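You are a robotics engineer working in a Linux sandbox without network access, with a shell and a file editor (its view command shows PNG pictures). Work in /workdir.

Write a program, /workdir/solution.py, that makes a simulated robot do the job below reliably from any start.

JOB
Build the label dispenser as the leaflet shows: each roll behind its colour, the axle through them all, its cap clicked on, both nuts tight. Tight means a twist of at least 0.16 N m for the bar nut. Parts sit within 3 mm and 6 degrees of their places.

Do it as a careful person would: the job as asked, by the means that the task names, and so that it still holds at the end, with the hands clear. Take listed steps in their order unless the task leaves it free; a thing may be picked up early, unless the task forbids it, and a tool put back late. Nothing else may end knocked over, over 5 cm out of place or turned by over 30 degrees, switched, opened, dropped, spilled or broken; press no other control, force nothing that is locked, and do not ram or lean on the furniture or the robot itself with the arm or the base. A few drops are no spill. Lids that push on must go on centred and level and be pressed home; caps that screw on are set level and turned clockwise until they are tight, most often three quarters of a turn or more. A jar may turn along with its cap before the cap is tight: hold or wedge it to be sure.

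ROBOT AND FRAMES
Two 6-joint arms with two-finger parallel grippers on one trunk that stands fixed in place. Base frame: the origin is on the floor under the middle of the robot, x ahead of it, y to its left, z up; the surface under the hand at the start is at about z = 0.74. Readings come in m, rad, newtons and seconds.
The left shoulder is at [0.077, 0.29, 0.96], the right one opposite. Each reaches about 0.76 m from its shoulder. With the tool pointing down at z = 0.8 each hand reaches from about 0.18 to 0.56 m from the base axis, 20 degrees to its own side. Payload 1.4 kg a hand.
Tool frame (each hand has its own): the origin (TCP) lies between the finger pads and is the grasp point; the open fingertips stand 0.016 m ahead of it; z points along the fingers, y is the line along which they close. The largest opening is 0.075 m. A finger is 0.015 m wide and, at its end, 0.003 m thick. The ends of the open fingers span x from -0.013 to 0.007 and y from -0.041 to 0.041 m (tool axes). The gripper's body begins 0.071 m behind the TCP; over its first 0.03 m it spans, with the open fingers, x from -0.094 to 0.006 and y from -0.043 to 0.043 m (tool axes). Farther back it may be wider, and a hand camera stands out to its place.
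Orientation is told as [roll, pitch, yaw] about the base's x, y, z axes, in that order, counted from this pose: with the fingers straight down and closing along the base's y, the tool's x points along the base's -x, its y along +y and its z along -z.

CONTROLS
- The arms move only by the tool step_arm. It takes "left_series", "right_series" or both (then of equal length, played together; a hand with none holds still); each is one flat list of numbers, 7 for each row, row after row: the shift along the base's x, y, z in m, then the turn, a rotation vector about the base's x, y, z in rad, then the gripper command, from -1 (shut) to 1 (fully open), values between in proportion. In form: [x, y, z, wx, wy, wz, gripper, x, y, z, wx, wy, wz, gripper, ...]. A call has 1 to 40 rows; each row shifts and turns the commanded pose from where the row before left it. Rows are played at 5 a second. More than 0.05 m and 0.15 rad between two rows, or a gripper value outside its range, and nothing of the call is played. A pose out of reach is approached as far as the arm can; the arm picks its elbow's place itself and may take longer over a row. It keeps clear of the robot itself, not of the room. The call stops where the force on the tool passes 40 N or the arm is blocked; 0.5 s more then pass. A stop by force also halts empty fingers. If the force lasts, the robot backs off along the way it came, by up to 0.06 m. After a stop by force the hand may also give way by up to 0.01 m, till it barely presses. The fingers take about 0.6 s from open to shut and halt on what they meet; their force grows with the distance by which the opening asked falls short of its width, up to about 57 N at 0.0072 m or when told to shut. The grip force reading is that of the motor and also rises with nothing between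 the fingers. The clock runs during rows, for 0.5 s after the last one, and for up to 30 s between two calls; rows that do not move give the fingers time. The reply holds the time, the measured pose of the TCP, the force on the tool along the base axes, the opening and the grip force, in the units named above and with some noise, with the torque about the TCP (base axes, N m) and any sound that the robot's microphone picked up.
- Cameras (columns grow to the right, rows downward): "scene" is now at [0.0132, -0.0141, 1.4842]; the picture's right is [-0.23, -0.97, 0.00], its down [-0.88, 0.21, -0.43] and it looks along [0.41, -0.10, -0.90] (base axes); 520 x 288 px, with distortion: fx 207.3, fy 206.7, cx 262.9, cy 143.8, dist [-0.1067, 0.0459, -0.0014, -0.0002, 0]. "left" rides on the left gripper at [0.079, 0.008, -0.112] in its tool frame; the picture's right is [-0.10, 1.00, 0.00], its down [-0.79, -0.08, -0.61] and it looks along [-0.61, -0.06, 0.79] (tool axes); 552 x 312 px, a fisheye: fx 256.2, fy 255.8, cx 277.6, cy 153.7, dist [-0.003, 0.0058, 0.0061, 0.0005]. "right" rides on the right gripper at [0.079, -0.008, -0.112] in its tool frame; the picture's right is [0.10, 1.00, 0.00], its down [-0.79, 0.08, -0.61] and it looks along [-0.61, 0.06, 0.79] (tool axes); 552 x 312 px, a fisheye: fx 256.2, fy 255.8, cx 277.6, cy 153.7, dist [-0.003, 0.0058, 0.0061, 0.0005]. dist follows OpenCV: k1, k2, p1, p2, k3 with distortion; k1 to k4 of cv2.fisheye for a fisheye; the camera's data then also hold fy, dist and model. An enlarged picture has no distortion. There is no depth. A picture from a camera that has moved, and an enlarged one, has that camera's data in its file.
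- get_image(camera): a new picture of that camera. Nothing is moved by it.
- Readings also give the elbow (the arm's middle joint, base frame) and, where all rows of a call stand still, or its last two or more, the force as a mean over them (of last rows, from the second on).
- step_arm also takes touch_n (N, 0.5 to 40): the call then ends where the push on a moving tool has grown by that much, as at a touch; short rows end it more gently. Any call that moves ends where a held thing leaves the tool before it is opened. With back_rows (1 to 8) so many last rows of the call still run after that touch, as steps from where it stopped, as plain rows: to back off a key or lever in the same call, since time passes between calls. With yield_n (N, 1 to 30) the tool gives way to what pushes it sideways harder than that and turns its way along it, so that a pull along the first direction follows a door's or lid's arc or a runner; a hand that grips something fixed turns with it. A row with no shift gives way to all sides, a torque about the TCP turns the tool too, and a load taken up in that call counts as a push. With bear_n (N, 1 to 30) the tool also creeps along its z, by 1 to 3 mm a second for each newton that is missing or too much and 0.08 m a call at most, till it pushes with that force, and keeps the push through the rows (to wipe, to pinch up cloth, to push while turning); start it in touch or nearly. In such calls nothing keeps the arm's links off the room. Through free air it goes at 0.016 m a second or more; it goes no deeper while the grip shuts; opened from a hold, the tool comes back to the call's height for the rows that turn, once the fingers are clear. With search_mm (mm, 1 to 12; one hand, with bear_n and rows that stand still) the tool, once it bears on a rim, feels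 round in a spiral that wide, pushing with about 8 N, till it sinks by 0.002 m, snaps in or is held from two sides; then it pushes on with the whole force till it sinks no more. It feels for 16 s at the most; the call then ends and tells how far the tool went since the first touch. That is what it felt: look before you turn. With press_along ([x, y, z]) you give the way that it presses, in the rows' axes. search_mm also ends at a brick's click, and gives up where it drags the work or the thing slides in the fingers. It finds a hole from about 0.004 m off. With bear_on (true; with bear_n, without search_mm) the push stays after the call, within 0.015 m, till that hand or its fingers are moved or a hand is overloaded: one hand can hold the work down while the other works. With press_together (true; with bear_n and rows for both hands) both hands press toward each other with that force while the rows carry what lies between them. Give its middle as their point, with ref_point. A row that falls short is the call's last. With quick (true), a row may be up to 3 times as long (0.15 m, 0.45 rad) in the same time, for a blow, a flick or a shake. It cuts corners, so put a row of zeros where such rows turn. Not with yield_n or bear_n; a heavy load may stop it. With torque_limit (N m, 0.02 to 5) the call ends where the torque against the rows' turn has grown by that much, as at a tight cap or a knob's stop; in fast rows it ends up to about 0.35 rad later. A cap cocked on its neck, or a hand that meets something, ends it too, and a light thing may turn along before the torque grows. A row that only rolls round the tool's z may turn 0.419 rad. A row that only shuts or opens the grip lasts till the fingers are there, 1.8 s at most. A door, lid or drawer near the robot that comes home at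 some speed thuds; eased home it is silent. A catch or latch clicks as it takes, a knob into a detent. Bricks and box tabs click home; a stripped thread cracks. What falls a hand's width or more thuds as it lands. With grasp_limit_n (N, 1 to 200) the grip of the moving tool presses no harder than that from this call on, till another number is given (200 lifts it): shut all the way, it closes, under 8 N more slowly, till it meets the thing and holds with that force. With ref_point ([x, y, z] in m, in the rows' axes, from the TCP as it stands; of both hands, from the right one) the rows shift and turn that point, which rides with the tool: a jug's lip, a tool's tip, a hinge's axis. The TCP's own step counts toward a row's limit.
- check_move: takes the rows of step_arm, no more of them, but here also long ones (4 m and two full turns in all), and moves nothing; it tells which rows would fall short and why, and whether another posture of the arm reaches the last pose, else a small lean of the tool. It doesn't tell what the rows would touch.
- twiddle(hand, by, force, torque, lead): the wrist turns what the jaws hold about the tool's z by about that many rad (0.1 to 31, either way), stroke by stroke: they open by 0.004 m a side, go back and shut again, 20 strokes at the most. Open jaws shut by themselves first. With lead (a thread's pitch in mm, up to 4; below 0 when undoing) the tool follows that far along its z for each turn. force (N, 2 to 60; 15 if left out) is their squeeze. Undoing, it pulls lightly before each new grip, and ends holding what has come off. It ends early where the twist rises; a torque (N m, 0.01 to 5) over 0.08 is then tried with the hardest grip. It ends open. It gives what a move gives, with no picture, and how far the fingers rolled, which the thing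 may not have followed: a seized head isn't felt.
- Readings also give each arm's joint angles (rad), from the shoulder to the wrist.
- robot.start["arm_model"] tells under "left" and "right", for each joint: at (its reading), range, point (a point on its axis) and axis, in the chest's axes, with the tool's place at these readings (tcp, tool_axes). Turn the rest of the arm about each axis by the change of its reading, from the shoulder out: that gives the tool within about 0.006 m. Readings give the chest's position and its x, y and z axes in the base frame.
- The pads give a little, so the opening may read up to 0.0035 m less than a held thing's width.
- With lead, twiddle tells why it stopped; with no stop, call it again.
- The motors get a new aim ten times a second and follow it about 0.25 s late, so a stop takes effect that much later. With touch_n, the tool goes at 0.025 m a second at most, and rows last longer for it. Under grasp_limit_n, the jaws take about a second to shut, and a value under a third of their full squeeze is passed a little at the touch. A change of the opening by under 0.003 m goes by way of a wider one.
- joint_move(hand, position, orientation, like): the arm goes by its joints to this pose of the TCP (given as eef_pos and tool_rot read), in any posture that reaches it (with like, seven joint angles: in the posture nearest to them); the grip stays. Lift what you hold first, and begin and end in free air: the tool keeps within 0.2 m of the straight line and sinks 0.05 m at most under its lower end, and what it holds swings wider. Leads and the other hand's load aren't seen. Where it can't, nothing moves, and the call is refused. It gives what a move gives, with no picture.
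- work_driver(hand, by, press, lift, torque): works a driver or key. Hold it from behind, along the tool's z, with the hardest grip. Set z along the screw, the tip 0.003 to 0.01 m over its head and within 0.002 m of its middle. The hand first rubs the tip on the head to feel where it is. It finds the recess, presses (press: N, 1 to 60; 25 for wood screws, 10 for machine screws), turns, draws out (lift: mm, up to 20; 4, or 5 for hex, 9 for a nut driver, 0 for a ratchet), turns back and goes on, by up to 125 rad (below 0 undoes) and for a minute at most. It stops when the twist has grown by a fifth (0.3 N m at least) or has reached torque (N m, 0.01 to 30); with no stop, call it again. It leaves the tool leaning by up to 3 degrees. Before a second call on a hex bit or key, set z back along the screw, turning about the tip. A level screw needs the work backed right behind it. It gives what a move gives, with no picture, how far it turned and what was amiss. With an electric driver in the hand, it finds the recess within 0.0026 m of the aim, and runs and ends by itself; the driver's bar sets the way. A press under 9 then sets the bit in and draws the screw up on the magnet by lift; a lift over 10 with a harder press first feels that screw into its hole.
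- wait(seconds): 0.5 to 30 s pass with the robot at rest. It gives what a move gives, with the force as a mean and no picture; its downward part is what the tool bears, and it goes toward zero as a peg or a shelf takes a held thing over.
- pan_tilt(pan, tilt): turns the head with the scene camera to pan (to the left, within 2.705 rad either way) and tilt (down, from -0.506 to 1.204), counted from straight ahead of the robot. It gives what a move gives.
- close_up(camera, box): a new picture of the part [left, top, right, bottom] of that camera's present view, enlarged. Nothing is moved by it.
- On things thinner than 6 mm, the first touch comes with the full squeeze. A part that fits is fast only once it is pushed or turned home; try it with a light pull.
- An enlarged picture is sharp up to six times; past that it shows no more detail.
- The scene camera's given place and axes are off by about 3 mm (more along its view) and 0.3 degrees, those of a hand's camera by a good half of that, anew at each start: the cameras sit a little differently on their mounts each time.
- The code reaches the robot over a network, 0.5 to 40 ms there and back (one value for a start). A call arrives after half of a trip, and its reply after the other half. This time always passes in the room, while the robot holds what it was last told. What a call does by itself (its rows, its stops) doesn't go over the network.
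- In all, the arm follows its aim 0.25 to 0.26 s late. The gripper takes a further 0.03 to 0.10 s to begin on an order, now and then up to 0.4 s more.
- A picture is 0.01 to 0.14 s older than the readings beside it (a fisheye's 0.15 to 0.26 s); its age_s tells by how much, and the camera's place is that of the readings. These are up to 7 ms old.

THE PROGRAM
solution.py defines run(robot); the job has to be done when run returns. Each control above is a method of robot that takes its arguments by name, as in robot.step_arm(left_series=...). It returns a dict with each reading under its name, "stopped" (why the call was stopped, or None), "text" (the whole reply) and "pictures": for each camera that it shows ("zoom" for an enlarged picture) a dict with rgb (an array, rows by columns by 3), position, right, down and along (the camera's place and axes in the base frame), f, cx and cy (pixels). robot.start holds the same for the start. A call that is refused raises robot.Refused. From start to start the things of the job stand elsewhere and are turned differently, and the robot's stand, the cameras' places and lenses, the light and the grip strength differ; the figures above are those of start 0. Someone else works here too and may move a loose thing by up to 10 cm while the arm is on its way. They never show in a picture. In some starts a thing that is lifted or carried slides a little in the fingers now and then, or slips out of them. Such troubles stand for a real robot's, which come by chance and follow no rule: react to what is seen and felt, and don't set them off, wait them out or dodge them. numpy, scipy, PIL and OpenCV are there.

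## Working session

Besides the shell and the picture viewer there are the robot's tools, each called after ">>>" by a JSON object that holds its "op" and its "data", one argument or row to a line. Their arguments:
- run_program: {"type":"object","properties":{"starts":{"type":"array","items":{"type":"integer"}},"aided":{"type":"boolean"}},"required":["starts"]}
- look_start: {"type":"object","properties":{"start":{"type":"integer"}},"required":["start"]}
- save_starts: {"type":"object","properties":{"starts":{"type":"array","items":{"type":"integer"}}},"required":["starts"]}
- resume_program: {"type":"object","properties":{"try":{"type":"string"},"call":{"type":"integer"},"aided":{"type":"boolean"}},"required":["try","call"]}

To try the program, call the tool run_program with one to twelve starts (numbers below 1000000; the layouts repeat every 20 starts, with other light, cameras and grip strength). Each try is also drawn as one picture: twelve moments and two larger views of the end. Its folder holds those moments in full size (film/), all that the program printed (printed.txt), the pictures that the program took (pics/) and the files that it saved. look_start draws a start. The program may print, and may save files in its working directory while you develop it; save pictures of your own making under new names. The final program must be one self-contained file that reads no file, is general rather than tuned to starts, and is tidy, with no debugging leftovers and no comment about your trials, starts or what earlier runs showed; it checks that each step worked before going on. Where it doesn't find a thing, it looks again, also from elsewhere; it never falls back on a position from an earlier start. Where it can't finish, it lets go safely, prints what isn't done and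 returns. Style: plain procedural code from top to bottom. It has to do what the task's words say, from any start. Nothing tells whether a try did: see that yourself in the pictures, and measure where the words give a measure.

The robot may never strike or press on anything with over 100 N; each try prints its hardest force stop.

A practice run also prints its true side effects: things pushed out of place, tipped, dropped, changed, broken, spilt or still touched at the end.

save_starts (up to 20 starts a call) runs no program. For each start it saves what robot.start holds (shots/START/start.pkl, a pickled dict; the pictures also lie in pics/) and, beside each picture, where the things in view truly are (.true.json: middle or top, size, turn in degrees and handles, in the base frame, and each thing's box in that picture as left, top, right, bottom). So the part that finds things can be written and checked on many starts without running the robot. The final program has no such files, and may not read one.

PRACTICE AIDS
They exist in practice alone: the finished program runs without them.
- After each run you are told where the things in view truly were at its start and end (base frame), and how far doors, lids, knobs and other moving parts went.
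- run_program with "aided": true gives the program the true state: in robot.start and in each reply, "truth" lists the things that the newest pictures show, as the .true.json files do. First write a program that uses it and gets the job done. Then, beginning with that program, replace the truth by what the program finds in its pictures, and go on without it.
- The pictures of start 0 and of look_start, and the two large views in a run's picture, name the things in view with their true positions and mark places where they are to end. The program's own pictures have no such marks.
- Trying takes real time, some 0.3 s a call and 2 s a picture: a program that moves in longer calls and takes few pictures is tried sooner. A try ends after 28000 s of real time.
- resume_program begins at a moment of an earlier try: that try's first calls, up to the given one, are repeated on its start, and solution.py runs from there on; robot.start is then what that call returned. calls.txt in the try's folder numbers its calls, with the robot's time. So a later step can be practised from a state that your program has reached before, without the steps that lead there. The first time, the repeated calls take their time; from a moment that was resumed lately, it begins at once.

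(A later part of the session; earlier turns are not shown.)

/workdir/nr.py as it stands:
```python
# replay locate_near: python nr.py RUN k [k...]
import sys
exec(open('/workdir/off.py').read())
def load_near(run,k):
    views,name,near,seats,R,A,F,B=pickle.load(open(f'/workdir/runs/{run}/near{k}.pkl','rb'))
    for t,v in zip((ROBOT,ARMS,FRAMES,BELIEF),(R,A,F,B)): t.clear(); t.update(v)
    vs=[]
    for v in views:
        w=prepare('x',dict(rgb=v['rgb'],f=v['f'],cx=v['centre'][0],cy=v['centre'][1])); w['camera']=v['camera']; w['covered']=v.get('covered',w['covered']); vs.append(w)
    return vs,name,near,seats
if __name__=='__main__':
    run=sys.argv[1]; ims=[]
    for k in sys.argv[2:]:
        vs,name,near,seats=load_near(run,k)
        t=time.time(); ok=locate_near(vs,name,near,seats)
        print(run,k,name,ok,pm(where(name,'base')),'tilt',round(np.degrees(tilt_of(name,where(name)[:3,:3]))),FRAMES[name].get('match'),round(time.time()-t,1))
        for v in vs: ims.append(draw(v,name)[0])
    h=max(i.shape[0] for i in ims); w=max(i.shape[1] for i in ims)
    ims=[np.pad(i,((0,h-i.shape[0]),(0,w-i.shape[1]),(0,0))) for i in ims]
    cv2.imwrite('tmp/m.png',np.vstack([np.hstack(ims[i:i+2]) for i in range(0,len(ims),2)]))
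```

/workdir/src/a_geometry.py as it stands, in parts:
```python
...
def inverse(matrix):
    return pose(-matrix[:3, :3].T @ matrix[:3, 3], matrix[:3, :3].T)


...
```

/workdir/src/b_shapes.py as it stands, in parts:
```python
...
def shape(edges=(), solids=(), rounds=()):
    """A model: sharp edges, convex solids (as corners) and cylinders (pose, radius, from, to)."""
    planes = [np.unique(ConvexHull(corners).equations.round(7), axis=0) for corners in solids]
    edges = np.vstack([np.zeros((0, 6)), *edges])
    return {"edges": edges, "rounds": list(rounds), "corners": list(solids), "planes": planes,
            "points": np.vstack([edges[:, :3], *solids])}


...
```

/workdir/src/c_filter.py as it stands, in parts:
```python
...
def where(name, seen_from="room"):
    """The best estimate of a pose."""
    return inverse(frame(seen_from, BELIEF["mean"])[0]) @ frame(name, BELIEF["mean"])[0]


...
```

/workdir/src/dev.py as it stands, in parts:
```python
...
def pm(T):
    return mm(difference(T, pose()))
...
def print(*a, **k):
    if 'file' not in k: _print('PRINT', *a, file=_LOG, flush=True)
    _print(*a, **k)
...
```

>>> {"op": "run_program", "data": {
  "starts": [3,6,8,15],
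  "aided": true
}}

```text
start 3: the program ran to its end; ended at 861 s after 424 calls; force stops 0; side effects: none; picture: runs/030_start3/film.png
truly, at the start (base frame, m): end plate middle [0.307, 0.332, 0.787], turned -90.0 degrees; divider middle [0.307, 0.406, 0.787], turned -90.0 degrees; divider middle [0.307, 0.184, 0.787], turned -90.0 degrees; divider middle [0.307, 0.295, 0.787], turned -90.0 degrees; divider middle [0.307, 0.369, 0.787], turned -90.0 degrees; divider middle [0.307, 0.258, 0.787], turned -90.0 degrees; end plate middle [0.307, 0.221, 0.787], turned -90.0 degrees; red label roll middle [0.282, -0.375, 0.779], turned -51.0 degrees; orange label roll middle [0.397, -0.215, 0.779], turned -51.0 degrees; yellow label roll middle [0.282, -0.295, 0.779], turned -51.0 degrees; green label roll middle [0.282, -0.215, 0.779], turned -51.0 degrees; blue label roll middle [0.397, -0.375, 0.779], turned -51.0 degrees; purple label roll middle [0.397, -0.295, 0.779], turned -51.0 degrees; axle middle [0.417, -0.004, 0.768], turned -19.0 degrees; guide bar middle [0.469, 0.0, 0.765], turned -90.0 degrees; axle cap middle [0.432, 0.16, 0.759], turned 33.0 degrees
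truly, at the end (base frame, m): end plate middle [0.332, 0.103, 0.793], turned -90.0 degrees; divider middle [0.307, 0.406, 0.787], turned -90.0 degrees; divider middle [0.307, 0.184, 0.787], turned -90.0 degrees; divider middle [0.307, 0.295, 0.787], turned -90.0 degrees; divider middle [0.307, 0.369, 0.787], turned -90.0 degrees; divider middle [0.307, 0.258, 0.787], turned -90.0 degrees; end plate middle [0.332, -0.102, 0.793], turned -90.0 degrees; red label roll middle [0.282, -0.375, 0.779], turned 0.0 degrees; orange label roll middle [0.397, -0.215, 0.779], turned 0.0 degrees; yellow label roll middle [0.282, -0.295, 0.779], turned 0.0 degrees; green label roll middle [0.282, -0.215, 0.779], turned 0.0 degrees; blue label roll middle [0.397, -0.375, 0.779], turned 0.0 degrees; purple label roll middle [0.397, -0.295, 0.779], turned 0.0 degrees; axle middle [0.417, -0.004, 0.768], turned -21.0 degrees; guide bar middle [0.279, 0.0, 0.779], turned -90.0 degrees; axle cap middle [0.432, 0.16, 0.759], turned 33.0 degrees
Trying again: no hand can take the nut 2 to its place.
Trying again: no hand can take the nut 2 to its place.
Trying again: no hand can take the nut 2 to its place.
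Trying again: no hand can take the nut 2 to its place.
Trying again: no hand can take the nut 2 to its place.
NUT FAILED nut 2 no hand can take the nut 2 to its place

start 6: the program ran to its end; ended at 487 s after 281 calls; force stops 0; side effects: none; picture: runs/030_start6/film.png
truly, at the start (base frame, m): end plate middle [0.407, 0.232, 0.787], turned -90.0 degrees; divider middle [0.407, 0.306, 0.787], turned -90.0 degrees; divider middle [0.407, 0.084, 0.787], turned -90.0 degrees; divider middle [0.407, 0.195, 0.787], turned -90.0 degrees; divider middle [0.407, 0.269, 0.787], turned -90.0 degrees; divider middle [0.407, 0.158, 0.787], turned -90.0 degrees; end plate middle [0.407, 0.121, 0.787], turned -90.0 degrees; red label roll middle [0.382, -0.475, 0.779], turned -51.0 degrees; orange label roll middle [0.497, -0.315, 0.779], turned -51.0 degrees; yellow label roll middle [0.382, -0.395, 0.779], turned -51.0 degrees; green label roll middle [0.382, -0.315, 0.779], turned -51.0 degrees; blue label roll middle [0.497, -0.475, 0.779], turned -51.0 degrees; purple label roll middle [0.497, -0.395, 0.779], turned -51.0 degrees; axle middle [0.517, -0.104, 0.768], turned -19.0 degrees; guide bar middle [0.569, -0.1, 0.765], turned -90.0 degrees; axle cap middle [0.532, 0.099, 0.759], turned 139.0 degrees
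truly, at the end (base frame, m): end plate middle [0.432, 0.002, 0.793], turned -90.0 degrees; divider middle [0.407, 0.306, 0.787], turned -90.0 degrees; divider middle [0.407, 0.084, 0.787], turned -90.0 degrees; divider middle [0.407, 0.195, 0.787], turned -90.0 degrees; divider middle [0.407, 0.269, 0.787], turned -90.0 degrees; divider middle [0.407, 0.158, 0.787], turned -90.0 degrees; end plate middle [0.433, -0.201, 0.793], turned -90.0 degrees; red label roll middle [0.382, -0.475, 0.779], turned 0.0 degrees; orange label roll middle [0.497, -0.315, 0.779], turned 0.0 degrees; yellow label roll middle [0.382, -0.395, 0.779], turned 0.0 degrees; green label roll middle [0.382, -0.315, 0.779], turned 0.0 degrees; blue label roll middle [0.497, -0.475, 0.779], turned 0.0 degrees; purple label roll middle [0.497, -0.395, 0.779], turned 0.0 degrees; axle middle [0.517, -0.104, 0.768], turned -20.0 degrees; guide bar middle [0.38, -0.1, 0.779], turned -90.0 degrees; axle cap middle [0.532, 0.099, 0.759], turned 139.0 degrees
NUT FAILED nut 2 the left hand does not reach its goal
NUT FAILED nut 1 the left hand does not reach its goal

start 8: the program ran to its end; ended at 1735 s after 684 calls; force stops 1, the hardest at 48 N; side effects: none; picture: runs/030_start8/film.png
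truly, at the start (base frame, m): end plate middle [0.357, 0.182, 0.787], turned -90.0 degrees; divider middle [0.357, 0.256, 0.787], turned -90.0 degrees; divider middle [0.357, 0.034, 0.787], turned -90.0 degrees; divider middle [0.357, 0.145, 0.787], turned -90.0 degrees; divider middle [0.357, 0.219, 0.787], turned -90.0 degrees; divider middle [0.357, 0.108, 0.787], turned -90.0 degrees; end plate middle [0.357, 0.071, 0.787], turned -90.0 degrees; red label roll middle [0.332, -0.525, 0.779], turned -51.0 degrees; orange label roll middle [0.447, -0.365, 0.779], turned -51.0 degrees; yellow label roll middle [0.332, -0.445, 0.779], turned -51.0 degrees; green label roll middle [0.332, -0.365, 0.779], turned -51.0 degrees; blue label roll middle [0.447, -0.525, 0.779], turned -51.0 degrees; purple label roll middle [0.447, -0.445, 0.779], turned -51.0 degrees; axle middle [0.467, -0.154, 0.768], turned -19.0 degrees; guide bar middle [0.519, -0.15, 0.765], turned -90.0 degrees; axle cap middle [0.482, 0.07, 0.759], turned -90.0 degrees
truly, at the end (base frame, m): end plate middle [0.356, 0.201, 0.789], turned -90.0 degrees; divider middle [0.357, 0.256, 0.787], turned -90.0 degrees; divider middle [0.357, 0.034, 0.787], turned -90.0 degrees; divider middle [0.357, 0.145, 0.787], turned -90.0 degrees; divider middle [0.357, 0.223, 0.787], turned -90.0 degrees; divider middle [0.357, 0.112, 0.787], turned -90.0 degrees; end plate middle [0.348, 0.095, 0.795], turned -88.0 degrees; red label roll middle [0.332, -0.525, 0.779], turned 0.0 degrees; orange label roll middle [0.447, -0.365, 0.779], turned 0.0 degrees; yellow label roll middle [0.332, -0.445, 0.779], turned 0.0 degrees; green label roll middle [0.332, -0.365, 0.779], turned 0.0 degrees; blue label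 roll middle [0.447, -0.525, 0.779], turned 0.0 degrees; purple label roll middle [0.447, -0.445, 0.779], turned 0.0 degrees; axle middle [0.467, -0.154, 0.768], turned -21.0 degrees; guide bar middle [0.33, -0.149, 0.779], turned -90.0 degrees; axle cap middle [0.482, 0.07, 0.759], turned -90.0 degrees
NUT FAILED nut 1 the left hand does not reach its goal
NUT FAILED nut 2 the left hand does not reach its goal
Trying again: the end plate 1 is not where it was.
Trying again: the end plate 1 is nowhere to be seen.
Trying again: the end plate 1 is not between the fingers.
Trying again: the end plate 1 is nowhere to be seen.
Trying again: the end plate 1 is not where it was.
PLATE FAILED end plate 1 the right hand was stopped: stopped in row 4 (right hand): the force on the tool passed its limit at 48 N (the readings are from after the stop); the commanded pose is now the measured one
Trying again: no hand can take the end plate 2 to its place.
Trying again: no hand can take the end plate 2 to its place.
Trying again: no hand can take the end plate 2 to its place.
Trying again: no hand can take the end plate 2 to its place.
Trying again: no hand can take the end plate 2 to its place.
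PLATE FAILED end plate 2 no hand can take the end plate 2 to its place

start 15: the program ran to its end; ended at 1391 s after 559 calls; force stops 0; side effects: none; picture: runs/030_start15/film.png
truly, at the start (base frame, m): end plate middle [0.407, 0.382, 0.787], turned -90.0 degrees; divider middle [0.407, 0.456, 0.787], turned -90.0 degrees; divider middle [0.407, 0.234, 0.787], turned -90.0 degrees; divider middle [0.407, 0.345, 0.787], turned -90.0 degrees; divider middle [0.407, 0.419, 0.787], turned -90.0 degrees; divider middle [0.407, 0.308, 0.787], turned -90.0 degrees; end plate middle [0.407, 0.271, 0.787], turned -90.0 degrees; red label roll middle [0.382, -0.325, 0.779], turned -51.0 degrees; orange label roll middle [0.497, -0.165, 0.779], turned -51.0 degrees; yellow label roll middle [0.382, -0.245, 0.779], turned -51.0 degrees; green label roll middle [0.382, -0.165, 0.779], turned -51.0 degrees; blue label roll middle [0.497, -0.325, 0.779], turned -51.0 degrees; purple label roll middle [0.497, -0.245, 0.779], turned -51.0 degrees; axle middle [0.517, 0.046, 0.768], turned -19.0 degrees; guide bar middle [0.569, 0.05, 0.765], turned -90.0 degrees; axle cap middle [0.536, 0.257, 0.759], turned 81.0 degrees
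truly, at the end (base frame, m): end plate middle [0.407, 0.397, 0.791], turned -90.0 degrees; divider middle [0.407, 0.456, 0.787], turned -90.0 degrees; divider middle [0.407, 0.23, 0.787], turned -90.0 degrees; divider middle [0.407, 0.345, 0.787], turned -90.0 degrees; divider middle [0.407, 0.422, 0.787], turned -90.0 degrees; divider middle [0.407, 0.308, 0.787], turned -90.0 degrees; end plate middle [0.407, 0.252, 0.789], turned -90.0 degrees; red label roll middle [0.382, -0.325, 0.779], turned 0.0 degrees; orange label roll middle [0.497, -0.165, 0.779], turned 0.0 degrees; yellow label roll middle [0.382, -0.245, 0.779], turned 0.0 degrees; green label roll middle [0.382, -0.167, 0.779], turned 9.0 degrees; blue label roll middle [0.497, -0.325, 0.779], turned 0.0 degrees; purple label roll middle [0.497, -0.245, 0.779], turned 0.0 degrees; axle middle [0.517, 0.046, 0.768], turned -21.0 degrees; guide bar middle [0.379, 0.049, 0.779], turned -90.0 degrees; axle cap middle [0.536, 0.257, 0.759], turned 81.0 degrees
NUT FAILED nut 1 the left hand does not reach its goal
NUT FAILED nut 2 the left hand does not reach its goal
Trying again: the end plate 1 is not where it was.
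Trying again: the end plate 1 is not where it was.
Trying again: the end plate 1 is not where it was.
Trying again: the end plate 1 is nowhere to be seen.
Trying again: no hand can take the end plate 1 to its place.
PLATE FAILED end plate 1 no hand can take the end plate 1 to its place
Trying again: no hand can take the end plate 2 to its place.
Trying again: no hand can take the end plate 2 to its place.
Trying again: no hand can take the end plate 2 to its place.
Trying again: no hand can take the end plate 2 to its place.
Trying again: no hand can take the end plate 2 to its place.
PLATE FAILED end plate 2 no hand can take the end plate 2 to its place
```

```bash
cd /workdir; for s in 3 6 8 15; do echo == $s; grep -E "^DROP|^FOUND|INSPECT|^HELD|  turn |PRINT" runs/030_start$s/log.txt | sed 's/np.float64//g; s/\([0-9]\.[0-9][0-9]\)[0-9]*/\1/g; s/  */ /g; s/.foot_top_z.*//' | cut -c1-170 | head -48; done
```

```text
== 3
DROP bar [137.69 2.88 52.57 -2.57 -5.79 0.58]
 INSPECT bar True [138.04 0.9 -7.3 0.03 0.55 0.06] tilt 1 {'share': (0.77), 'count': 716, 'surprise': (0.77)} fit 127 80.2
FOUND bar [466.17 2.27 764.79 0.03 0.55 0.12] {'centre': [0.47, 0.00, 0.76], 'yaw': -90.0, 'tilt': 0, 
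DROP bar [ 137.35 6.71 52.62 16.46 0.06 -178.97]
 INSPECT bar True [137.26 5.75 -7.28 0.99 0.31 179.66] tilt 1 {'share': (0.77), 'count': 644, 'surprise': (0.61)} fit 165 56.8
HELD nut 2
DROP nut 2 [-52.31 5.47 69.62 -12. -4.87 -8.2 ]
 INSPECT nut 2 True [-47.83 -4.63 15.62 -0.24 0.38 -0. ] tilt 0 {'share': (0.87), 'count': 251, 'surprise': (1.46)} fit 232 36.0
FOUND nut 2 [280.53 -3.47 787.27 -0.24 0.38 0.06] None
HELD nut 2
DROP nut 2 [ 97.25 231.3 22.31 38.49 -13.72 -19.49]
 INSPECT nut 2 True [ 89.69 232.93 -9.1 9.15 -122.52 -123.09] tilt 90 {'share': (0.77), 'count': 243, 'surprise': (1.27)} fit 281 33.7
FOUND nut 2 [ 417.77 234.3 762.41 9.23 -122.48 -123.05] None
 turn left 1.85 0.02 tilt 90 -> 13 from [415.19 251.33 772.25 -27.82 23.95 95.71] to [442.19 248.39 770.08 -23.35 -40.45 -56.81] 3.0
 INSPECT nut 2 True [118.55 241.68 -21.3 0.71 -0.79 -0.01] tilt 1 {'share': (0.85), 'count': 252, 'surprise': (1.36)} fit 327 35.6
HELD nut 2
DROP nut 2 [-64.29 2.02 78.26 1.97 -7.97 -26.9 ]
 INSPECT nut 2 True [-87.79 2.4 -27.8 -0.3 9.02 -25.58] tilt 9 {'share': (0.68), 'count': 257, 'surprise': (1.44)} fit 376 37.5
FOUND nut 2 [240.55 3.51 743.74 -0.31 9.02 -25.49] None
PRINT Trying again: no hand can take the nut 2 to its place.
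PRINT Trying again: no hand can take the nut 2 to its place.
PRINT Trying again: no hand can take the nut 2 to its place.
PRINT Trying again: no hand can take the nut 2 to its place.
PRINT Trying again: no hand can take the nut 2 to its place.
PRINT NUT FAILED nut 2 no hand can take the nut 2 to its place
HELD nut 1
DROP nut 1 [-34.87 -6.77 64.34 8.46 15.42 34.38]
 INSPECT nut 1 True [-28.45 -8.78 4.75 -13.31 -18.16 32.71] tilt 22 {'share': (0.81), 'count': 215, 'surprise': (1.34)} fit 425 31.7
FOUND nut 1 [299.88 -7.57 776.33 -13.3 -18.18 32.8 ] None
HELD nut 1
DROP nut 1 [107.3 313.83 35.64 21.94 -0.42 15.14]
 INSPECT nut 1 True [107.41 313.59 -21.58 0.26 -0.39 15.85] tilt 0 {'share': (0.89), 'count': 255, 'surprise': (2.11)} fit 477 38.0
FOUND nut 1 [435.13 315. 749.94 0.26 -0.39 15.95] None
HELD nut 1
DROP nut 1 [-53.65 3. 69.86 -4.11 -2.65 -6.29]
 INSPECT nut 1 True [-48.86 -3.08 15.34 -0.22 -0.05 -6.42] tilt 0 {'share': (0.91), 'count': 257, 'surprise': (1.32)} fit 526 42.4
FOUND nut 1 [279.41 -1.99 786.9 -0.22 -0.05 -6.31] None
HELD nut 1
DROP end plate 2 [-26.15 222.62 83.28 -1.11 -1.31 0.51]
 INSPECT end plate 2 True [-24.11 223.51 24.77 -3.38 -0.07 -0.16] tilt 3 {'share': (0.76), 'count': 428, 'surprise': (0.84)} fit 581 45.8
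FOUND end plate 2 [303.76 224.66 796.22 -3.38 -0.08 -0.05] {'centre': [0.30, 0.22, 0.78], 'yaw': -90.0, 'tilt': 3, 
DROP end plate 1 [-22.58 335.82 88.52 -0.76 1.19 0.7 ]
 INSPECT end plate 1 True [-24.6 336.02 24.73 -5.3 0.06 0.08] tilt 5 {'share': (0.73), 'count': 443, 'surprise': (1.06)} fit 652 47.5
FOUND end plate 1 [303.07 337.19 796.13 -5.3 0.05 0.19] {'centre': [0.30, 0.33, 0.78], 'yaw': -90.0, 'tilt': 5, 
== 6
DROP bar [136.37 -4.54 44.8 4.95 -12.92 -0.05]
 INSPECT bar True [135.62 -2.96 -6.27 0.05 -0.22 1.38] tilt 0 {'share': (0.76), 'count': 717, 'surprise': (1.89)} fit 144 79.0
FOUND bar [ 563.38 -102.44 766.98 0.05 -0.22 0.99] {'centre': [0.56, -0.10, 0.76], 'yaw': -89.0, 'tilt': 0, 
DROP bar [133.6 -6.63 50.4 0.5 -11.92 1.73]
 INSPECT bar True [133.91 -6.41 -6.35 0.06 -0.09 2.03] tilt 0 {'share': (0.76), 'count': 737, 'surprise': (1.21)} fit 182 72.1
HELD nut 2
PRINT NUT FAILED nut 2 the left hand does not reach its goal
HELD nut 1
PRINT NUT FAILED nut 1 the left hand does not reach its goal
DROP end plate 1 [-25.77 220.33 82.23 0.4 0.85 -1.98]
 INSPECT end plate 1 True [-23.96 218.65 24.14 4.05 -0.27 -0.42] tilt 4 {'share': (0.80), 'count': 413, 'surprise': (1.14)} fit 261 33.2
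FOUND end plate 1 [405.93 120.24 796.47 4.05 -0.28 -0.86] {'centre': [0.40, 0.11, 0.78], 'yaw': -90.0, 'tilt': 3, 
DROP end plate 2 [-25.57 334.96 93.01 0.88 1.18 0.31]
 INSPECT end plate 2 True [-29.42 335.76 36.5 0.27 -0.31 0.38] tilt 0 {'share': (0.82), 'count': 420, 'surprise': (1.94)} fit 325 38.3
FOUND end plate 2 [401.13 237.42 809.01 0.27 -0.31 -0.04] {'centre': [0.40, 0.23, 0.79], 'yaw': -89.0, 'tilt': 0, 
== 8
DROP bar [136.63 -7.57 52.98 4.68 -12.59 0.04]
 INSPECT bar True [136.72 -7.36 -7.81 0.46 -0.69 2.47] tilt 1 {'share': (0.80), 'count': 675, 'surprise': (1.47)} fit 146 81.2
FOUND bar [ 513.31 -153.79 759.48 0.46 -0.69 2.36] {'centre': [0.51, -0.15, 0.76], 'yaw': -88.0, 'tilt': 0, 
DROP bar [134.95 -3.11 51.18 -3.85 -5.74 2.97]
 INSPECT bar True [136.35 -4.28 -7.82 -0.44 -0.88 0.85] tilt 1 {'share': (0.75), 'count': 711, 'surprise': (0.86)} fit 186 79.8
HELD nut 1
PRINT NUT FAILED nut 1 the left hand does not reach its goal
HELD nut 2
DROP nut 2 [-62.52 3.72 71.56 -9.54 -6.39 9.18]
 INSPECT nut 2 False [ -70.6 52.7 4.31 29.29 -102.28 6.05] tilt 106 {'share': (0.30), 'count': 178, 'surprise': (3.27)} fit 255 25.5
 INSPECT nut 2 True [ 91.79 333.56 -21.6 -0.27 -0.83 0.13] tilt 1 {'share': (0.94), 'count': 252, 'surprise': (1.89)} fit 306 39.6
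FOUND nut 2 [469.47 186.92 745.43 -0.27 -0.83 0.03] None
HELD nut 2
PRINT NUT FAILED nut 2 the left hand does not reach its goal
DROP end plate 1 [-23.9 224.88 82.39 -0.71 0.97 1.58]
 INSPECT end plate 1 False [ -2.72 103.36 29.64 -2.57 0.83 -0.14] tilt 3 {'share': (0.24), 'count': 387, 'surprise': (1.96)} fit 358 59.8
 INSPECT end plate 1 False [ 96.72 740.33 19.04 -25.96 -10.74 67.36] tilt 26 {'share': (0.20), 'count': 304, 'surprise': (2.68)} fit 410 68.4
 INSPECT end plate 1 True [169.53 -71.22 19.86 20.89 -14.91 -87.32] tilt 23 {'share': (0.55), 'count': 320, 'surprise': (1.45)} fit 475 43.1
FOUND end plate 1 [ 546.61 -218.03 786.62 20.88 -14.93 -87.43] {'centre': [0.34, 0.09, 0.79], 'yaw': -88.0, 'tilt': 30, 
PRINT Trying again: the end plate 1 is not where it was.
 INSPECT end plate 1 False [ 149.61 -118.26 29.96 13.16 -32.08 -82.07] tilt 32 {'share': (0.47), 'count': 210, 'surprise': (2.84)} fit 519 30.7
 INSPECT end plate 1 False [-117.13 794.44 21.63 0.52 -4.06 71.59] tilt 4 {'share': (0.23), 'count': 395, 'surprise': (1.89)} fit 571 81.5
 INSPECT end plate 1 False [-0.38 71.01 29.9 -4.68 -0.01 0.4 ] tilt 5 {'share': (0.19), 'count': 325, 'surprise': (3.93)} fit 640 45.1
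 INSPECT end plate 1 False [-25.74 221.44 24.91 0.09 -0.15 -0.15] tilt 0 None fit 663 32.4
PRINT Trying again: the end plate 1 is nowhere to be seen.
 INSPECT end plate 1 False [ 134.62 -121.24 37.58 14.85 -20.17 -108.1 ] tilt 21 {'share': (0.37), 'count': 237, 'surprise': (3.56)} fit 715 32.9
 INSPECT end plate 1 False [-75.36 748.57 28.23 -1.98 1.96 52.87] tilt 3 {'share': (0.10), 'count': 288, 'surprise': (2.61)} fit 767 70.9
 INSPECT end plate 1 True [156.39 49.29 44.26 -30.98 -8.9 84.52] tilt 29 {'share': (0.67), 'count': 187, 'surprise': (1.71)} fit 854 38.1
FOUND end plate 1 [533.83 -97.6 810.86 -30.98 -8.87 84.4 ] {'centre': [0.34, 0.09, 0.79], 'yaw': -88.0, 'tilt': 30, 
PRINT Trying again: the end plate 1 is not between the fingers.
 INSPECT end plate 1 False [192.79 124.93 16.25 1.51 -10.83 95.94] tilt 10 {'share': (0.33), 'count': 393, 'surprise': (3.32)} fit 922 34.8
 INSPECT end plate 1 False [ -72.18 743.37 30.18 -3.67 -9.52 -111.18] tilt 9 {'share': (0.17), 'count': 345, 'surprise': (1.93)} fit 974 60.1
 INSPECT end plate 1 False [178.99 83.17 38.26 -14.31 8.81 77.57] tilt 16 {'share': (0.46), 'count': 114, 'surprise': (1.88)} fit 1000 31.9
 INSPECT end plate 1 False [190.11 87.99 15. 0. 0. 90. ] tilt 0 {'share': (0.31), 'count': 386, 'surprise': (1.33)} fit 1027 34.5
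 INSPECT end plate 1 False [176.88 81.9 36.12 -22.27 4.68 87.42] tilt 21 None fit 1050 27.5
 INSPECT end plate 1 False [-64.53 232.23 24.91 -16.68 -3.05 83.81] tilt 15 {'share': (0.32), 'count': 291, 'surprise': (3.34)} fit 1088 46.5
 INSPECT end plate 1 False [ 333.78 -200.98 15.96 6.46 9.78 -148.05] tilt 9 None fit 1137 33.8
PRINT Trying again: the end plate 1 is nowhere to be seen.
 INSPECT end plate 1 False [180.75 40.88 27.76 -14.72 0.96 98.94] tilt 13 {'share': (0.32), 'count': 422, 'surprise': (2.61)} fit 1189 31.2
 INSPECT end plate 1 False [-129.67 760.4 28.49 4.86 -0.63 -107.13] tilt 4 {'share': (0.23), 'count': 409, 'surprise': (1.93)} fit 1241 71.6
 INSPECT end plate 1 True [-82.16 210.5 36.01 -19.93 -13.3 88.12] tilt 22 {'share': (0.55), 'count': 217, 'surprise': (3.51)} fit 1328 44.5
FOUND end plate 1 [295.65 64.22 802.89 -19.94 -13.28 88.02] {'centre': [0.34, 0.09, 0.79], 'yaw': -88.0, 'tilt': 30, 
PRINT Trying again: the end plate 1 is not where it was.
 INSPECT end plate 1 True [-1.43 71.33 29.99 -4.66 0.07 1.14] tilt 5 {'share': (0.90), 'count': 33, 'surprise': (0.31)} fit 1385 45.6
FOUND end plate 1 [376.16 -75.11 796.84 -4.66 0.08 1.04] {'centre': [0.34, 0.09, 0.79], 'yaw': -88.0, 'tilt': 30, 
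PRINT PLATE FAILED end plate 1 the right hand was stopped: stopped in row 4 (right hand): the force on the tool passed its limit at 48 N (the readings are from after the 
DROP end plate 2 [-28. 330.18 77.41 -0.38 -0.16 -2.28]
 INSPECT end plate 2 True [-26.04 356.47 26.6 -35.64 0.13 -0.05] tilt 36 {'share': (0.79), 'count': 355, 'surprise': (2.68)} fit 1447 46.4
== 15
DROP bar [140.08 2.3 51.64 -14.8 -0.79 179.3 ]
 INSPECT bar True [141.53 2.22 -7.21 -0.77 0.06 179.32] tilt 0 {'share': (0.75), 'count': 696, 'surprise': (0.80)} fit 131 82.6
FOUND bar [565.27 50.59 764.69 -0.77 0.06 179.22] {'centre': [0.57, 0.05, 0.76], 'yaw': -91.0, 'tilt': 0, 
DROP bar [139.88 3.73 50.66 -20.59 3.74 178.33]
 INSPECT bar True [140.27 4.53 -7.11 -0.21 -0.02 179.25] tilt 0 {'share': (0.78), 'count': 754, 'surprise': (0.87)} fit 173 74.5
HELD nut 1
DROP nut 1 [-57.16 -11.6 63.9 12.78 -4.05 -27.05]
 INSPECT nut 1 True [-25.24 28.7 6.52 1.61 -51.67 -22.2 ] tilt 51 {'share': (0.88), 'count': 221, 'surprise': (0.79)} fit 236 36.9
FOUND nut 1 [398.99 77.4 778.07 1.55 -51.67 -22.31] None
 turn left 1.65 0.02 tilt 51 -> 12 from [387.37 81.37 795.83 -12.57 -15.76 1.85] to [501.79 348.37 772.56 17.53 17.53 -88.75] 4.5
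 INSPECT nut 1 True [ 78.47 301.96 -21.58 0.3 -0.72 -89.46] tilt 1 {'share': (0.94), 'count': 246, 'surprise': (1.57)} fit 284 42.4
HELD nut 1
PRINT NUT FAILED nut 1 the left hand does not reach its goal
HELD nut 2
DROP nut 2 [-47.65 9.14 67.45 -14.65 -7.47 -52.63]
 INSPECT nut 2 False [104.12 346.64 -22.02 -0.58 0.59 -0.01] tilt 1 None fit 307 30.4
 INSPECT nut 2 True [ 79.57 298.93 -20.98 0.07 -0.54 0.02] tilt 1 {'share': (0.92), 'count': 248, 'surprise': (1.40)} fit 358 38.7
FOUND nut 2 [504.41 347.31 750.52 0.07 -0.54 -0.11] None
HELD nut 2
PRINT NUT FAILED nut 2 the left hand does not reach its goal
DROP end plate 1 [-23.94 224.69 84.13 -0.54 1.38 0.93]
 INSPECT end plate 1 True [-0.69 30.96 29.88 4.7 0.03 0.17] tilt 5 {'share': (0.93), 'count': 30, 'surprise': (0.15)} fit 409 50.5
FOUND end plate 1 [423.56 79.53 801.36 4.7 0.03 0.04] {'centre': [0.40, 0.25, 0.78], 'yaw': -90.0, 'tilt': 36, 
PRINT Trying again: the end plate 1 is not where it was.
 INSPECT end plate 1 False [ 27.42 -18.97 46. 0. -0. 105. ] tilt 0 {'share': (0.20), 'count': 273, 'surprise': (2.81)} fit 444 32.7
 INSPECT end plate 1 False [100.1 636.91 34.85 4. -10.32 64.83] tilt 10 {'share': (0.08), 'count': 263, 'surprise': (1.56)} fit 507 73.4
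 INSPECT end plate 1 False [-248.26 240.61 15.35 -17.5 -15.13 90.21] tilt 21 {'share': (0.32), 'count': 340, 'surprise': (2.58)} fit 560 43.5
 INSPECT end plate 1 True [-1.12 96.29 29.29 10.56 1.03 0.7 ] tilt 11 {'share': (0.57), 'count': 63, 'surprise': (0.47)} fit 584 35.0
FOUND end plate 1 [423.33 144.86 800.78 10.56 1.02 0.56] {'centre': [0.40, 0.25, 0.78], 'yaw': -90.0, 'tilt': 36, 
PRINT Trying again: the end plate 1 is not where it was.
 INSPECT end plate 1 True [ -0.7 -99.86 29.96 -6.65 0.03 -1.11] tilt 7 {'share': (0.81), 'count': 33, 'surprise': (0.11)} fit 605 26.5
FOUND end plate 1 [423.3 -51.29 801.45 -6.65 0.03 -1.24] {'centre': [0.40, 0.25, 0.78], 'yaw': -90.0, 'tilt': 36, 
PRINT Trying again: the end plate 1 is not where it was.
 INSPECT end plate 1 False [-0.57 64.17 29.56 7.9 -0.29 1.54] tilt 8 {'share': (0.26), 'count': 332, 'surprise': (3.51)} fit 631 30.5
 INSPECT end plate 1 False [ 110.19 627.39 21.07 -6.65 5.23 -113.4 ] tilt 7 {'share': (0.09), 'count': 380, 'surprise': (1.49)} fit 694 67.2
 INSPECT end plate 1 False [-248.83 148.63 15. -0. -0. -90. ] tilt 0 {'share': (0.27), 'count': 282, 'surprise': (4.24)} fit 747 62.1
 INSPECT end plate 1 False [-235.32 -68.96 11.11 17.91 -22.49 -87.46] tilt 26 {'share': (0.26), 'count': 416, 'surprise': (2.43)} fit 800 44.2
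 INSPECT end plate 1 False [-256.78 -239.68 10.2 -6.93 85.75 -156.36] tilt 58 {'share': (0.10), 'count': 358, 'surprise': (2.91)} fit 853 47.9
 INSPECT end plate 1 False [-115.07 -642.5 23.92 -2.87 12.71 -169.3 ] tilt 9 {'share': (0.11), 'count': 359, 'surprise': (2.74)} fit 917 54.2
PRINT Trying again: the end plate 1 is nowhere to be seen.
 INSPECT end plate 1 False [ 0.58 63.2 29.44 7.3 -0.25 -1.04] tilt 7 {'share': (0.25), 'count': 307, 'surprise': (4.47)} fit 958 44.4
 INSPECT end plate 1 False [143.61 604.57 15.01 0. -0. 180. ] tilt 0 {'share': (0.23), 'count': 379, 'surprise': (2.11)} fit 994 57.6
 INSPECT end plate 1 True [-243.2 189.2 34.61 0.78 -20.8 -90.8 ] tilt 19 {'share': (0.60), 'count': 243, 'surprise': (3.66)} fit 1048 33.7
FOUND end plate 1 [181.4 238.29 806.13 0.75 -20.81 -90.95] {'centre': [0.40, 0.25, 0.78], 'yaw': -90.0, 'tilt': 36, 
PRINT Trying again: no hand can take the end plate 1 to its place.
PRINT PLATE FAILED end plate 1 no hand can take the end plate 1 to its place
DROP end plate 2 [-25.28 331.28 83.9 0.26 -0.39 -1.26]
 INSPECT end plate 2 True [-24.6 352.93 27.04 -28.31 0.01 0.17] tilt 28 {'share': (0.75), 'count': 372, 'surprise': (2.36)} fit 1093 47.7
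```

```bash
cd /workdir; cat > nv.py <<'EOF'
import sys
exec(open('/workdir/nr.py').read().split("if __name__")[0])
rows=[]
for a in sys.argv[1:]:
    run,k=a.split(':')
    vs,name,near,seats=load_near(run,k)
    print(a,name,pm(inverse(where('base'))@near),[v['rgb'].shape for v in vs])
    rows.append(np.hstack([cv2.resize(np.pad(v['rgb'],((0,max(v['rgb'].shape)-v['rgb'].shape[0]),(0,max(v['rgb'].shape)-v['rgb'].shape[1]),(0,0))),(400,400))[...,::-1] for v in vs]))
cv2.imwrite('tmp/m.png',np.vstack(rows))
EOF
python nv.py 030_start3:6 030_start8:3 030_start15:5; cp tmp/m.png tmp/m1.png; python nv.py 030_start8:5 030_start15:7; grep -n -A12 '"plate": ' src_exp8/g_planning.py | sed -n 1,30p | cut -c1-160
```

```text
030_start3:6 nut 2 [-64.29   2.01  78.28   1.97  -7.97 -26.9 ] [(552, 552, 3), (552, 552, 3), (289, 520, 3)]
030_start8:3 nut 2 [-62.52   3.72  71.55  -9.54  -6.39   9.18] [(552, 552, 3), (552, 552, 3), (289, 520, 3)]
030_start15:5 nut 2 [-47.67   9.14  67.48 -14.65  -7.47 -52.63] [(552, 552, 3), (552, 552, 3), (289, 520, 3)]
030_start8:5 end plate 1 [-23.91 224.87  82.4   -0.71   0.97   1.58] [(552, 552, 3), (552, 552, 3), (289, 520, 3)]
030_start15:7 end plate 1 [-23.9  224.71  84.09  -0.54   1.38   0.93] [(552, 552, 3), (552, 552, 3), (289, 520, 3)]
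16:SYMMETRIES = {"bar": spins(Z, 2), "plate": spins(Z, 2), "nut": spins(Z, 24), "cap": spins(Z, 24),
17-              "axle": spins(Y, 24), "roll": spins(Y, 24)}
18-
19-# Turns of a part that the closing fingers bring about or put right by themselves.
20-LEEWAY = {"bar": [pose(rotation=turn(angle * Y)) for angle in (-0.2, -0.1, 0, 0.1, 0.2)]}
21-
22-# Ways to grip: the cost, the tool's pose in the part's axes and the width between the fingers.
23-GRIPS = {
24-    "bar": [(10 * abs(y), tip_at((0, y, 0.005 * abs(pitch) - 0.003), downward(np.pi / 2, pitch)), 0.016)
25-            for y in (0, -0.03, 0.03) for pitch in (0, -0.3, 0.3, -0.6, 0.5)],
26:    "plate": [(0, pose((0, 0, 0.016), downward(0, pitch)), 2 * PLATE_HALF) for pitch in np.arange(-4, 3) * 0.2],
27-    "roll": [(abs(pitch + 0.3), side @ tip_at((0, -0.0065 - 0.018 * pitch, -0.009), downward(np.pi / 2, pitch)),
28-              2 * ROLL_RADIUS) for side in spins(Z, 2) for pitch in (-0.15, -0.3, -0.45, -0.6)],
29-    "nut": [(cost, tip_at((0, 0, height), downward(0, pitch)), 0.024)
30-            for cost, height in ((0, 0.0064), (1.5, 0.0115)) for pitch in (0, -0.25, -0.5, -0.75)],
31-    "cap": [(0, tip_at((-0.006 * pitch, 0, 0.005 * abs(pitch) - 0.007), downward(0, pitch)), 0.024)
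32-            for pitch in (0, -0.4, -0.75, -0.85, 0.5, 0.56)]
33-    + [(1, tip_at((0, 0, 0.002), downward(0, pitch)), 0.024) for pitch in (0, -0.3)],
34-    "axle": [(0.2 * (yaw < 0), pose((0, y, 0.007), downward(yaw, pitch)), 0.01)
35-             for y, yaw in ((-0.042, np.pi / 2), (-0.028, -np.pi / 2)) for pitch in (-0.7, -0.5, -0.3, 0, 0.25)],
36-    "knob": [(0, tip_at((0, KNOB_LENGTH / 2 - AXLE_HALF - 0.001, -0.005), downward(yaw, pitch)), 0.024)
37-             for yaw, pitch in ((np.pi / 2, -0.75), (-np.pi / 2, -0.2), (-np.pi / 2, 0), (-np.pi / 2, 0.3))]}
38-
```

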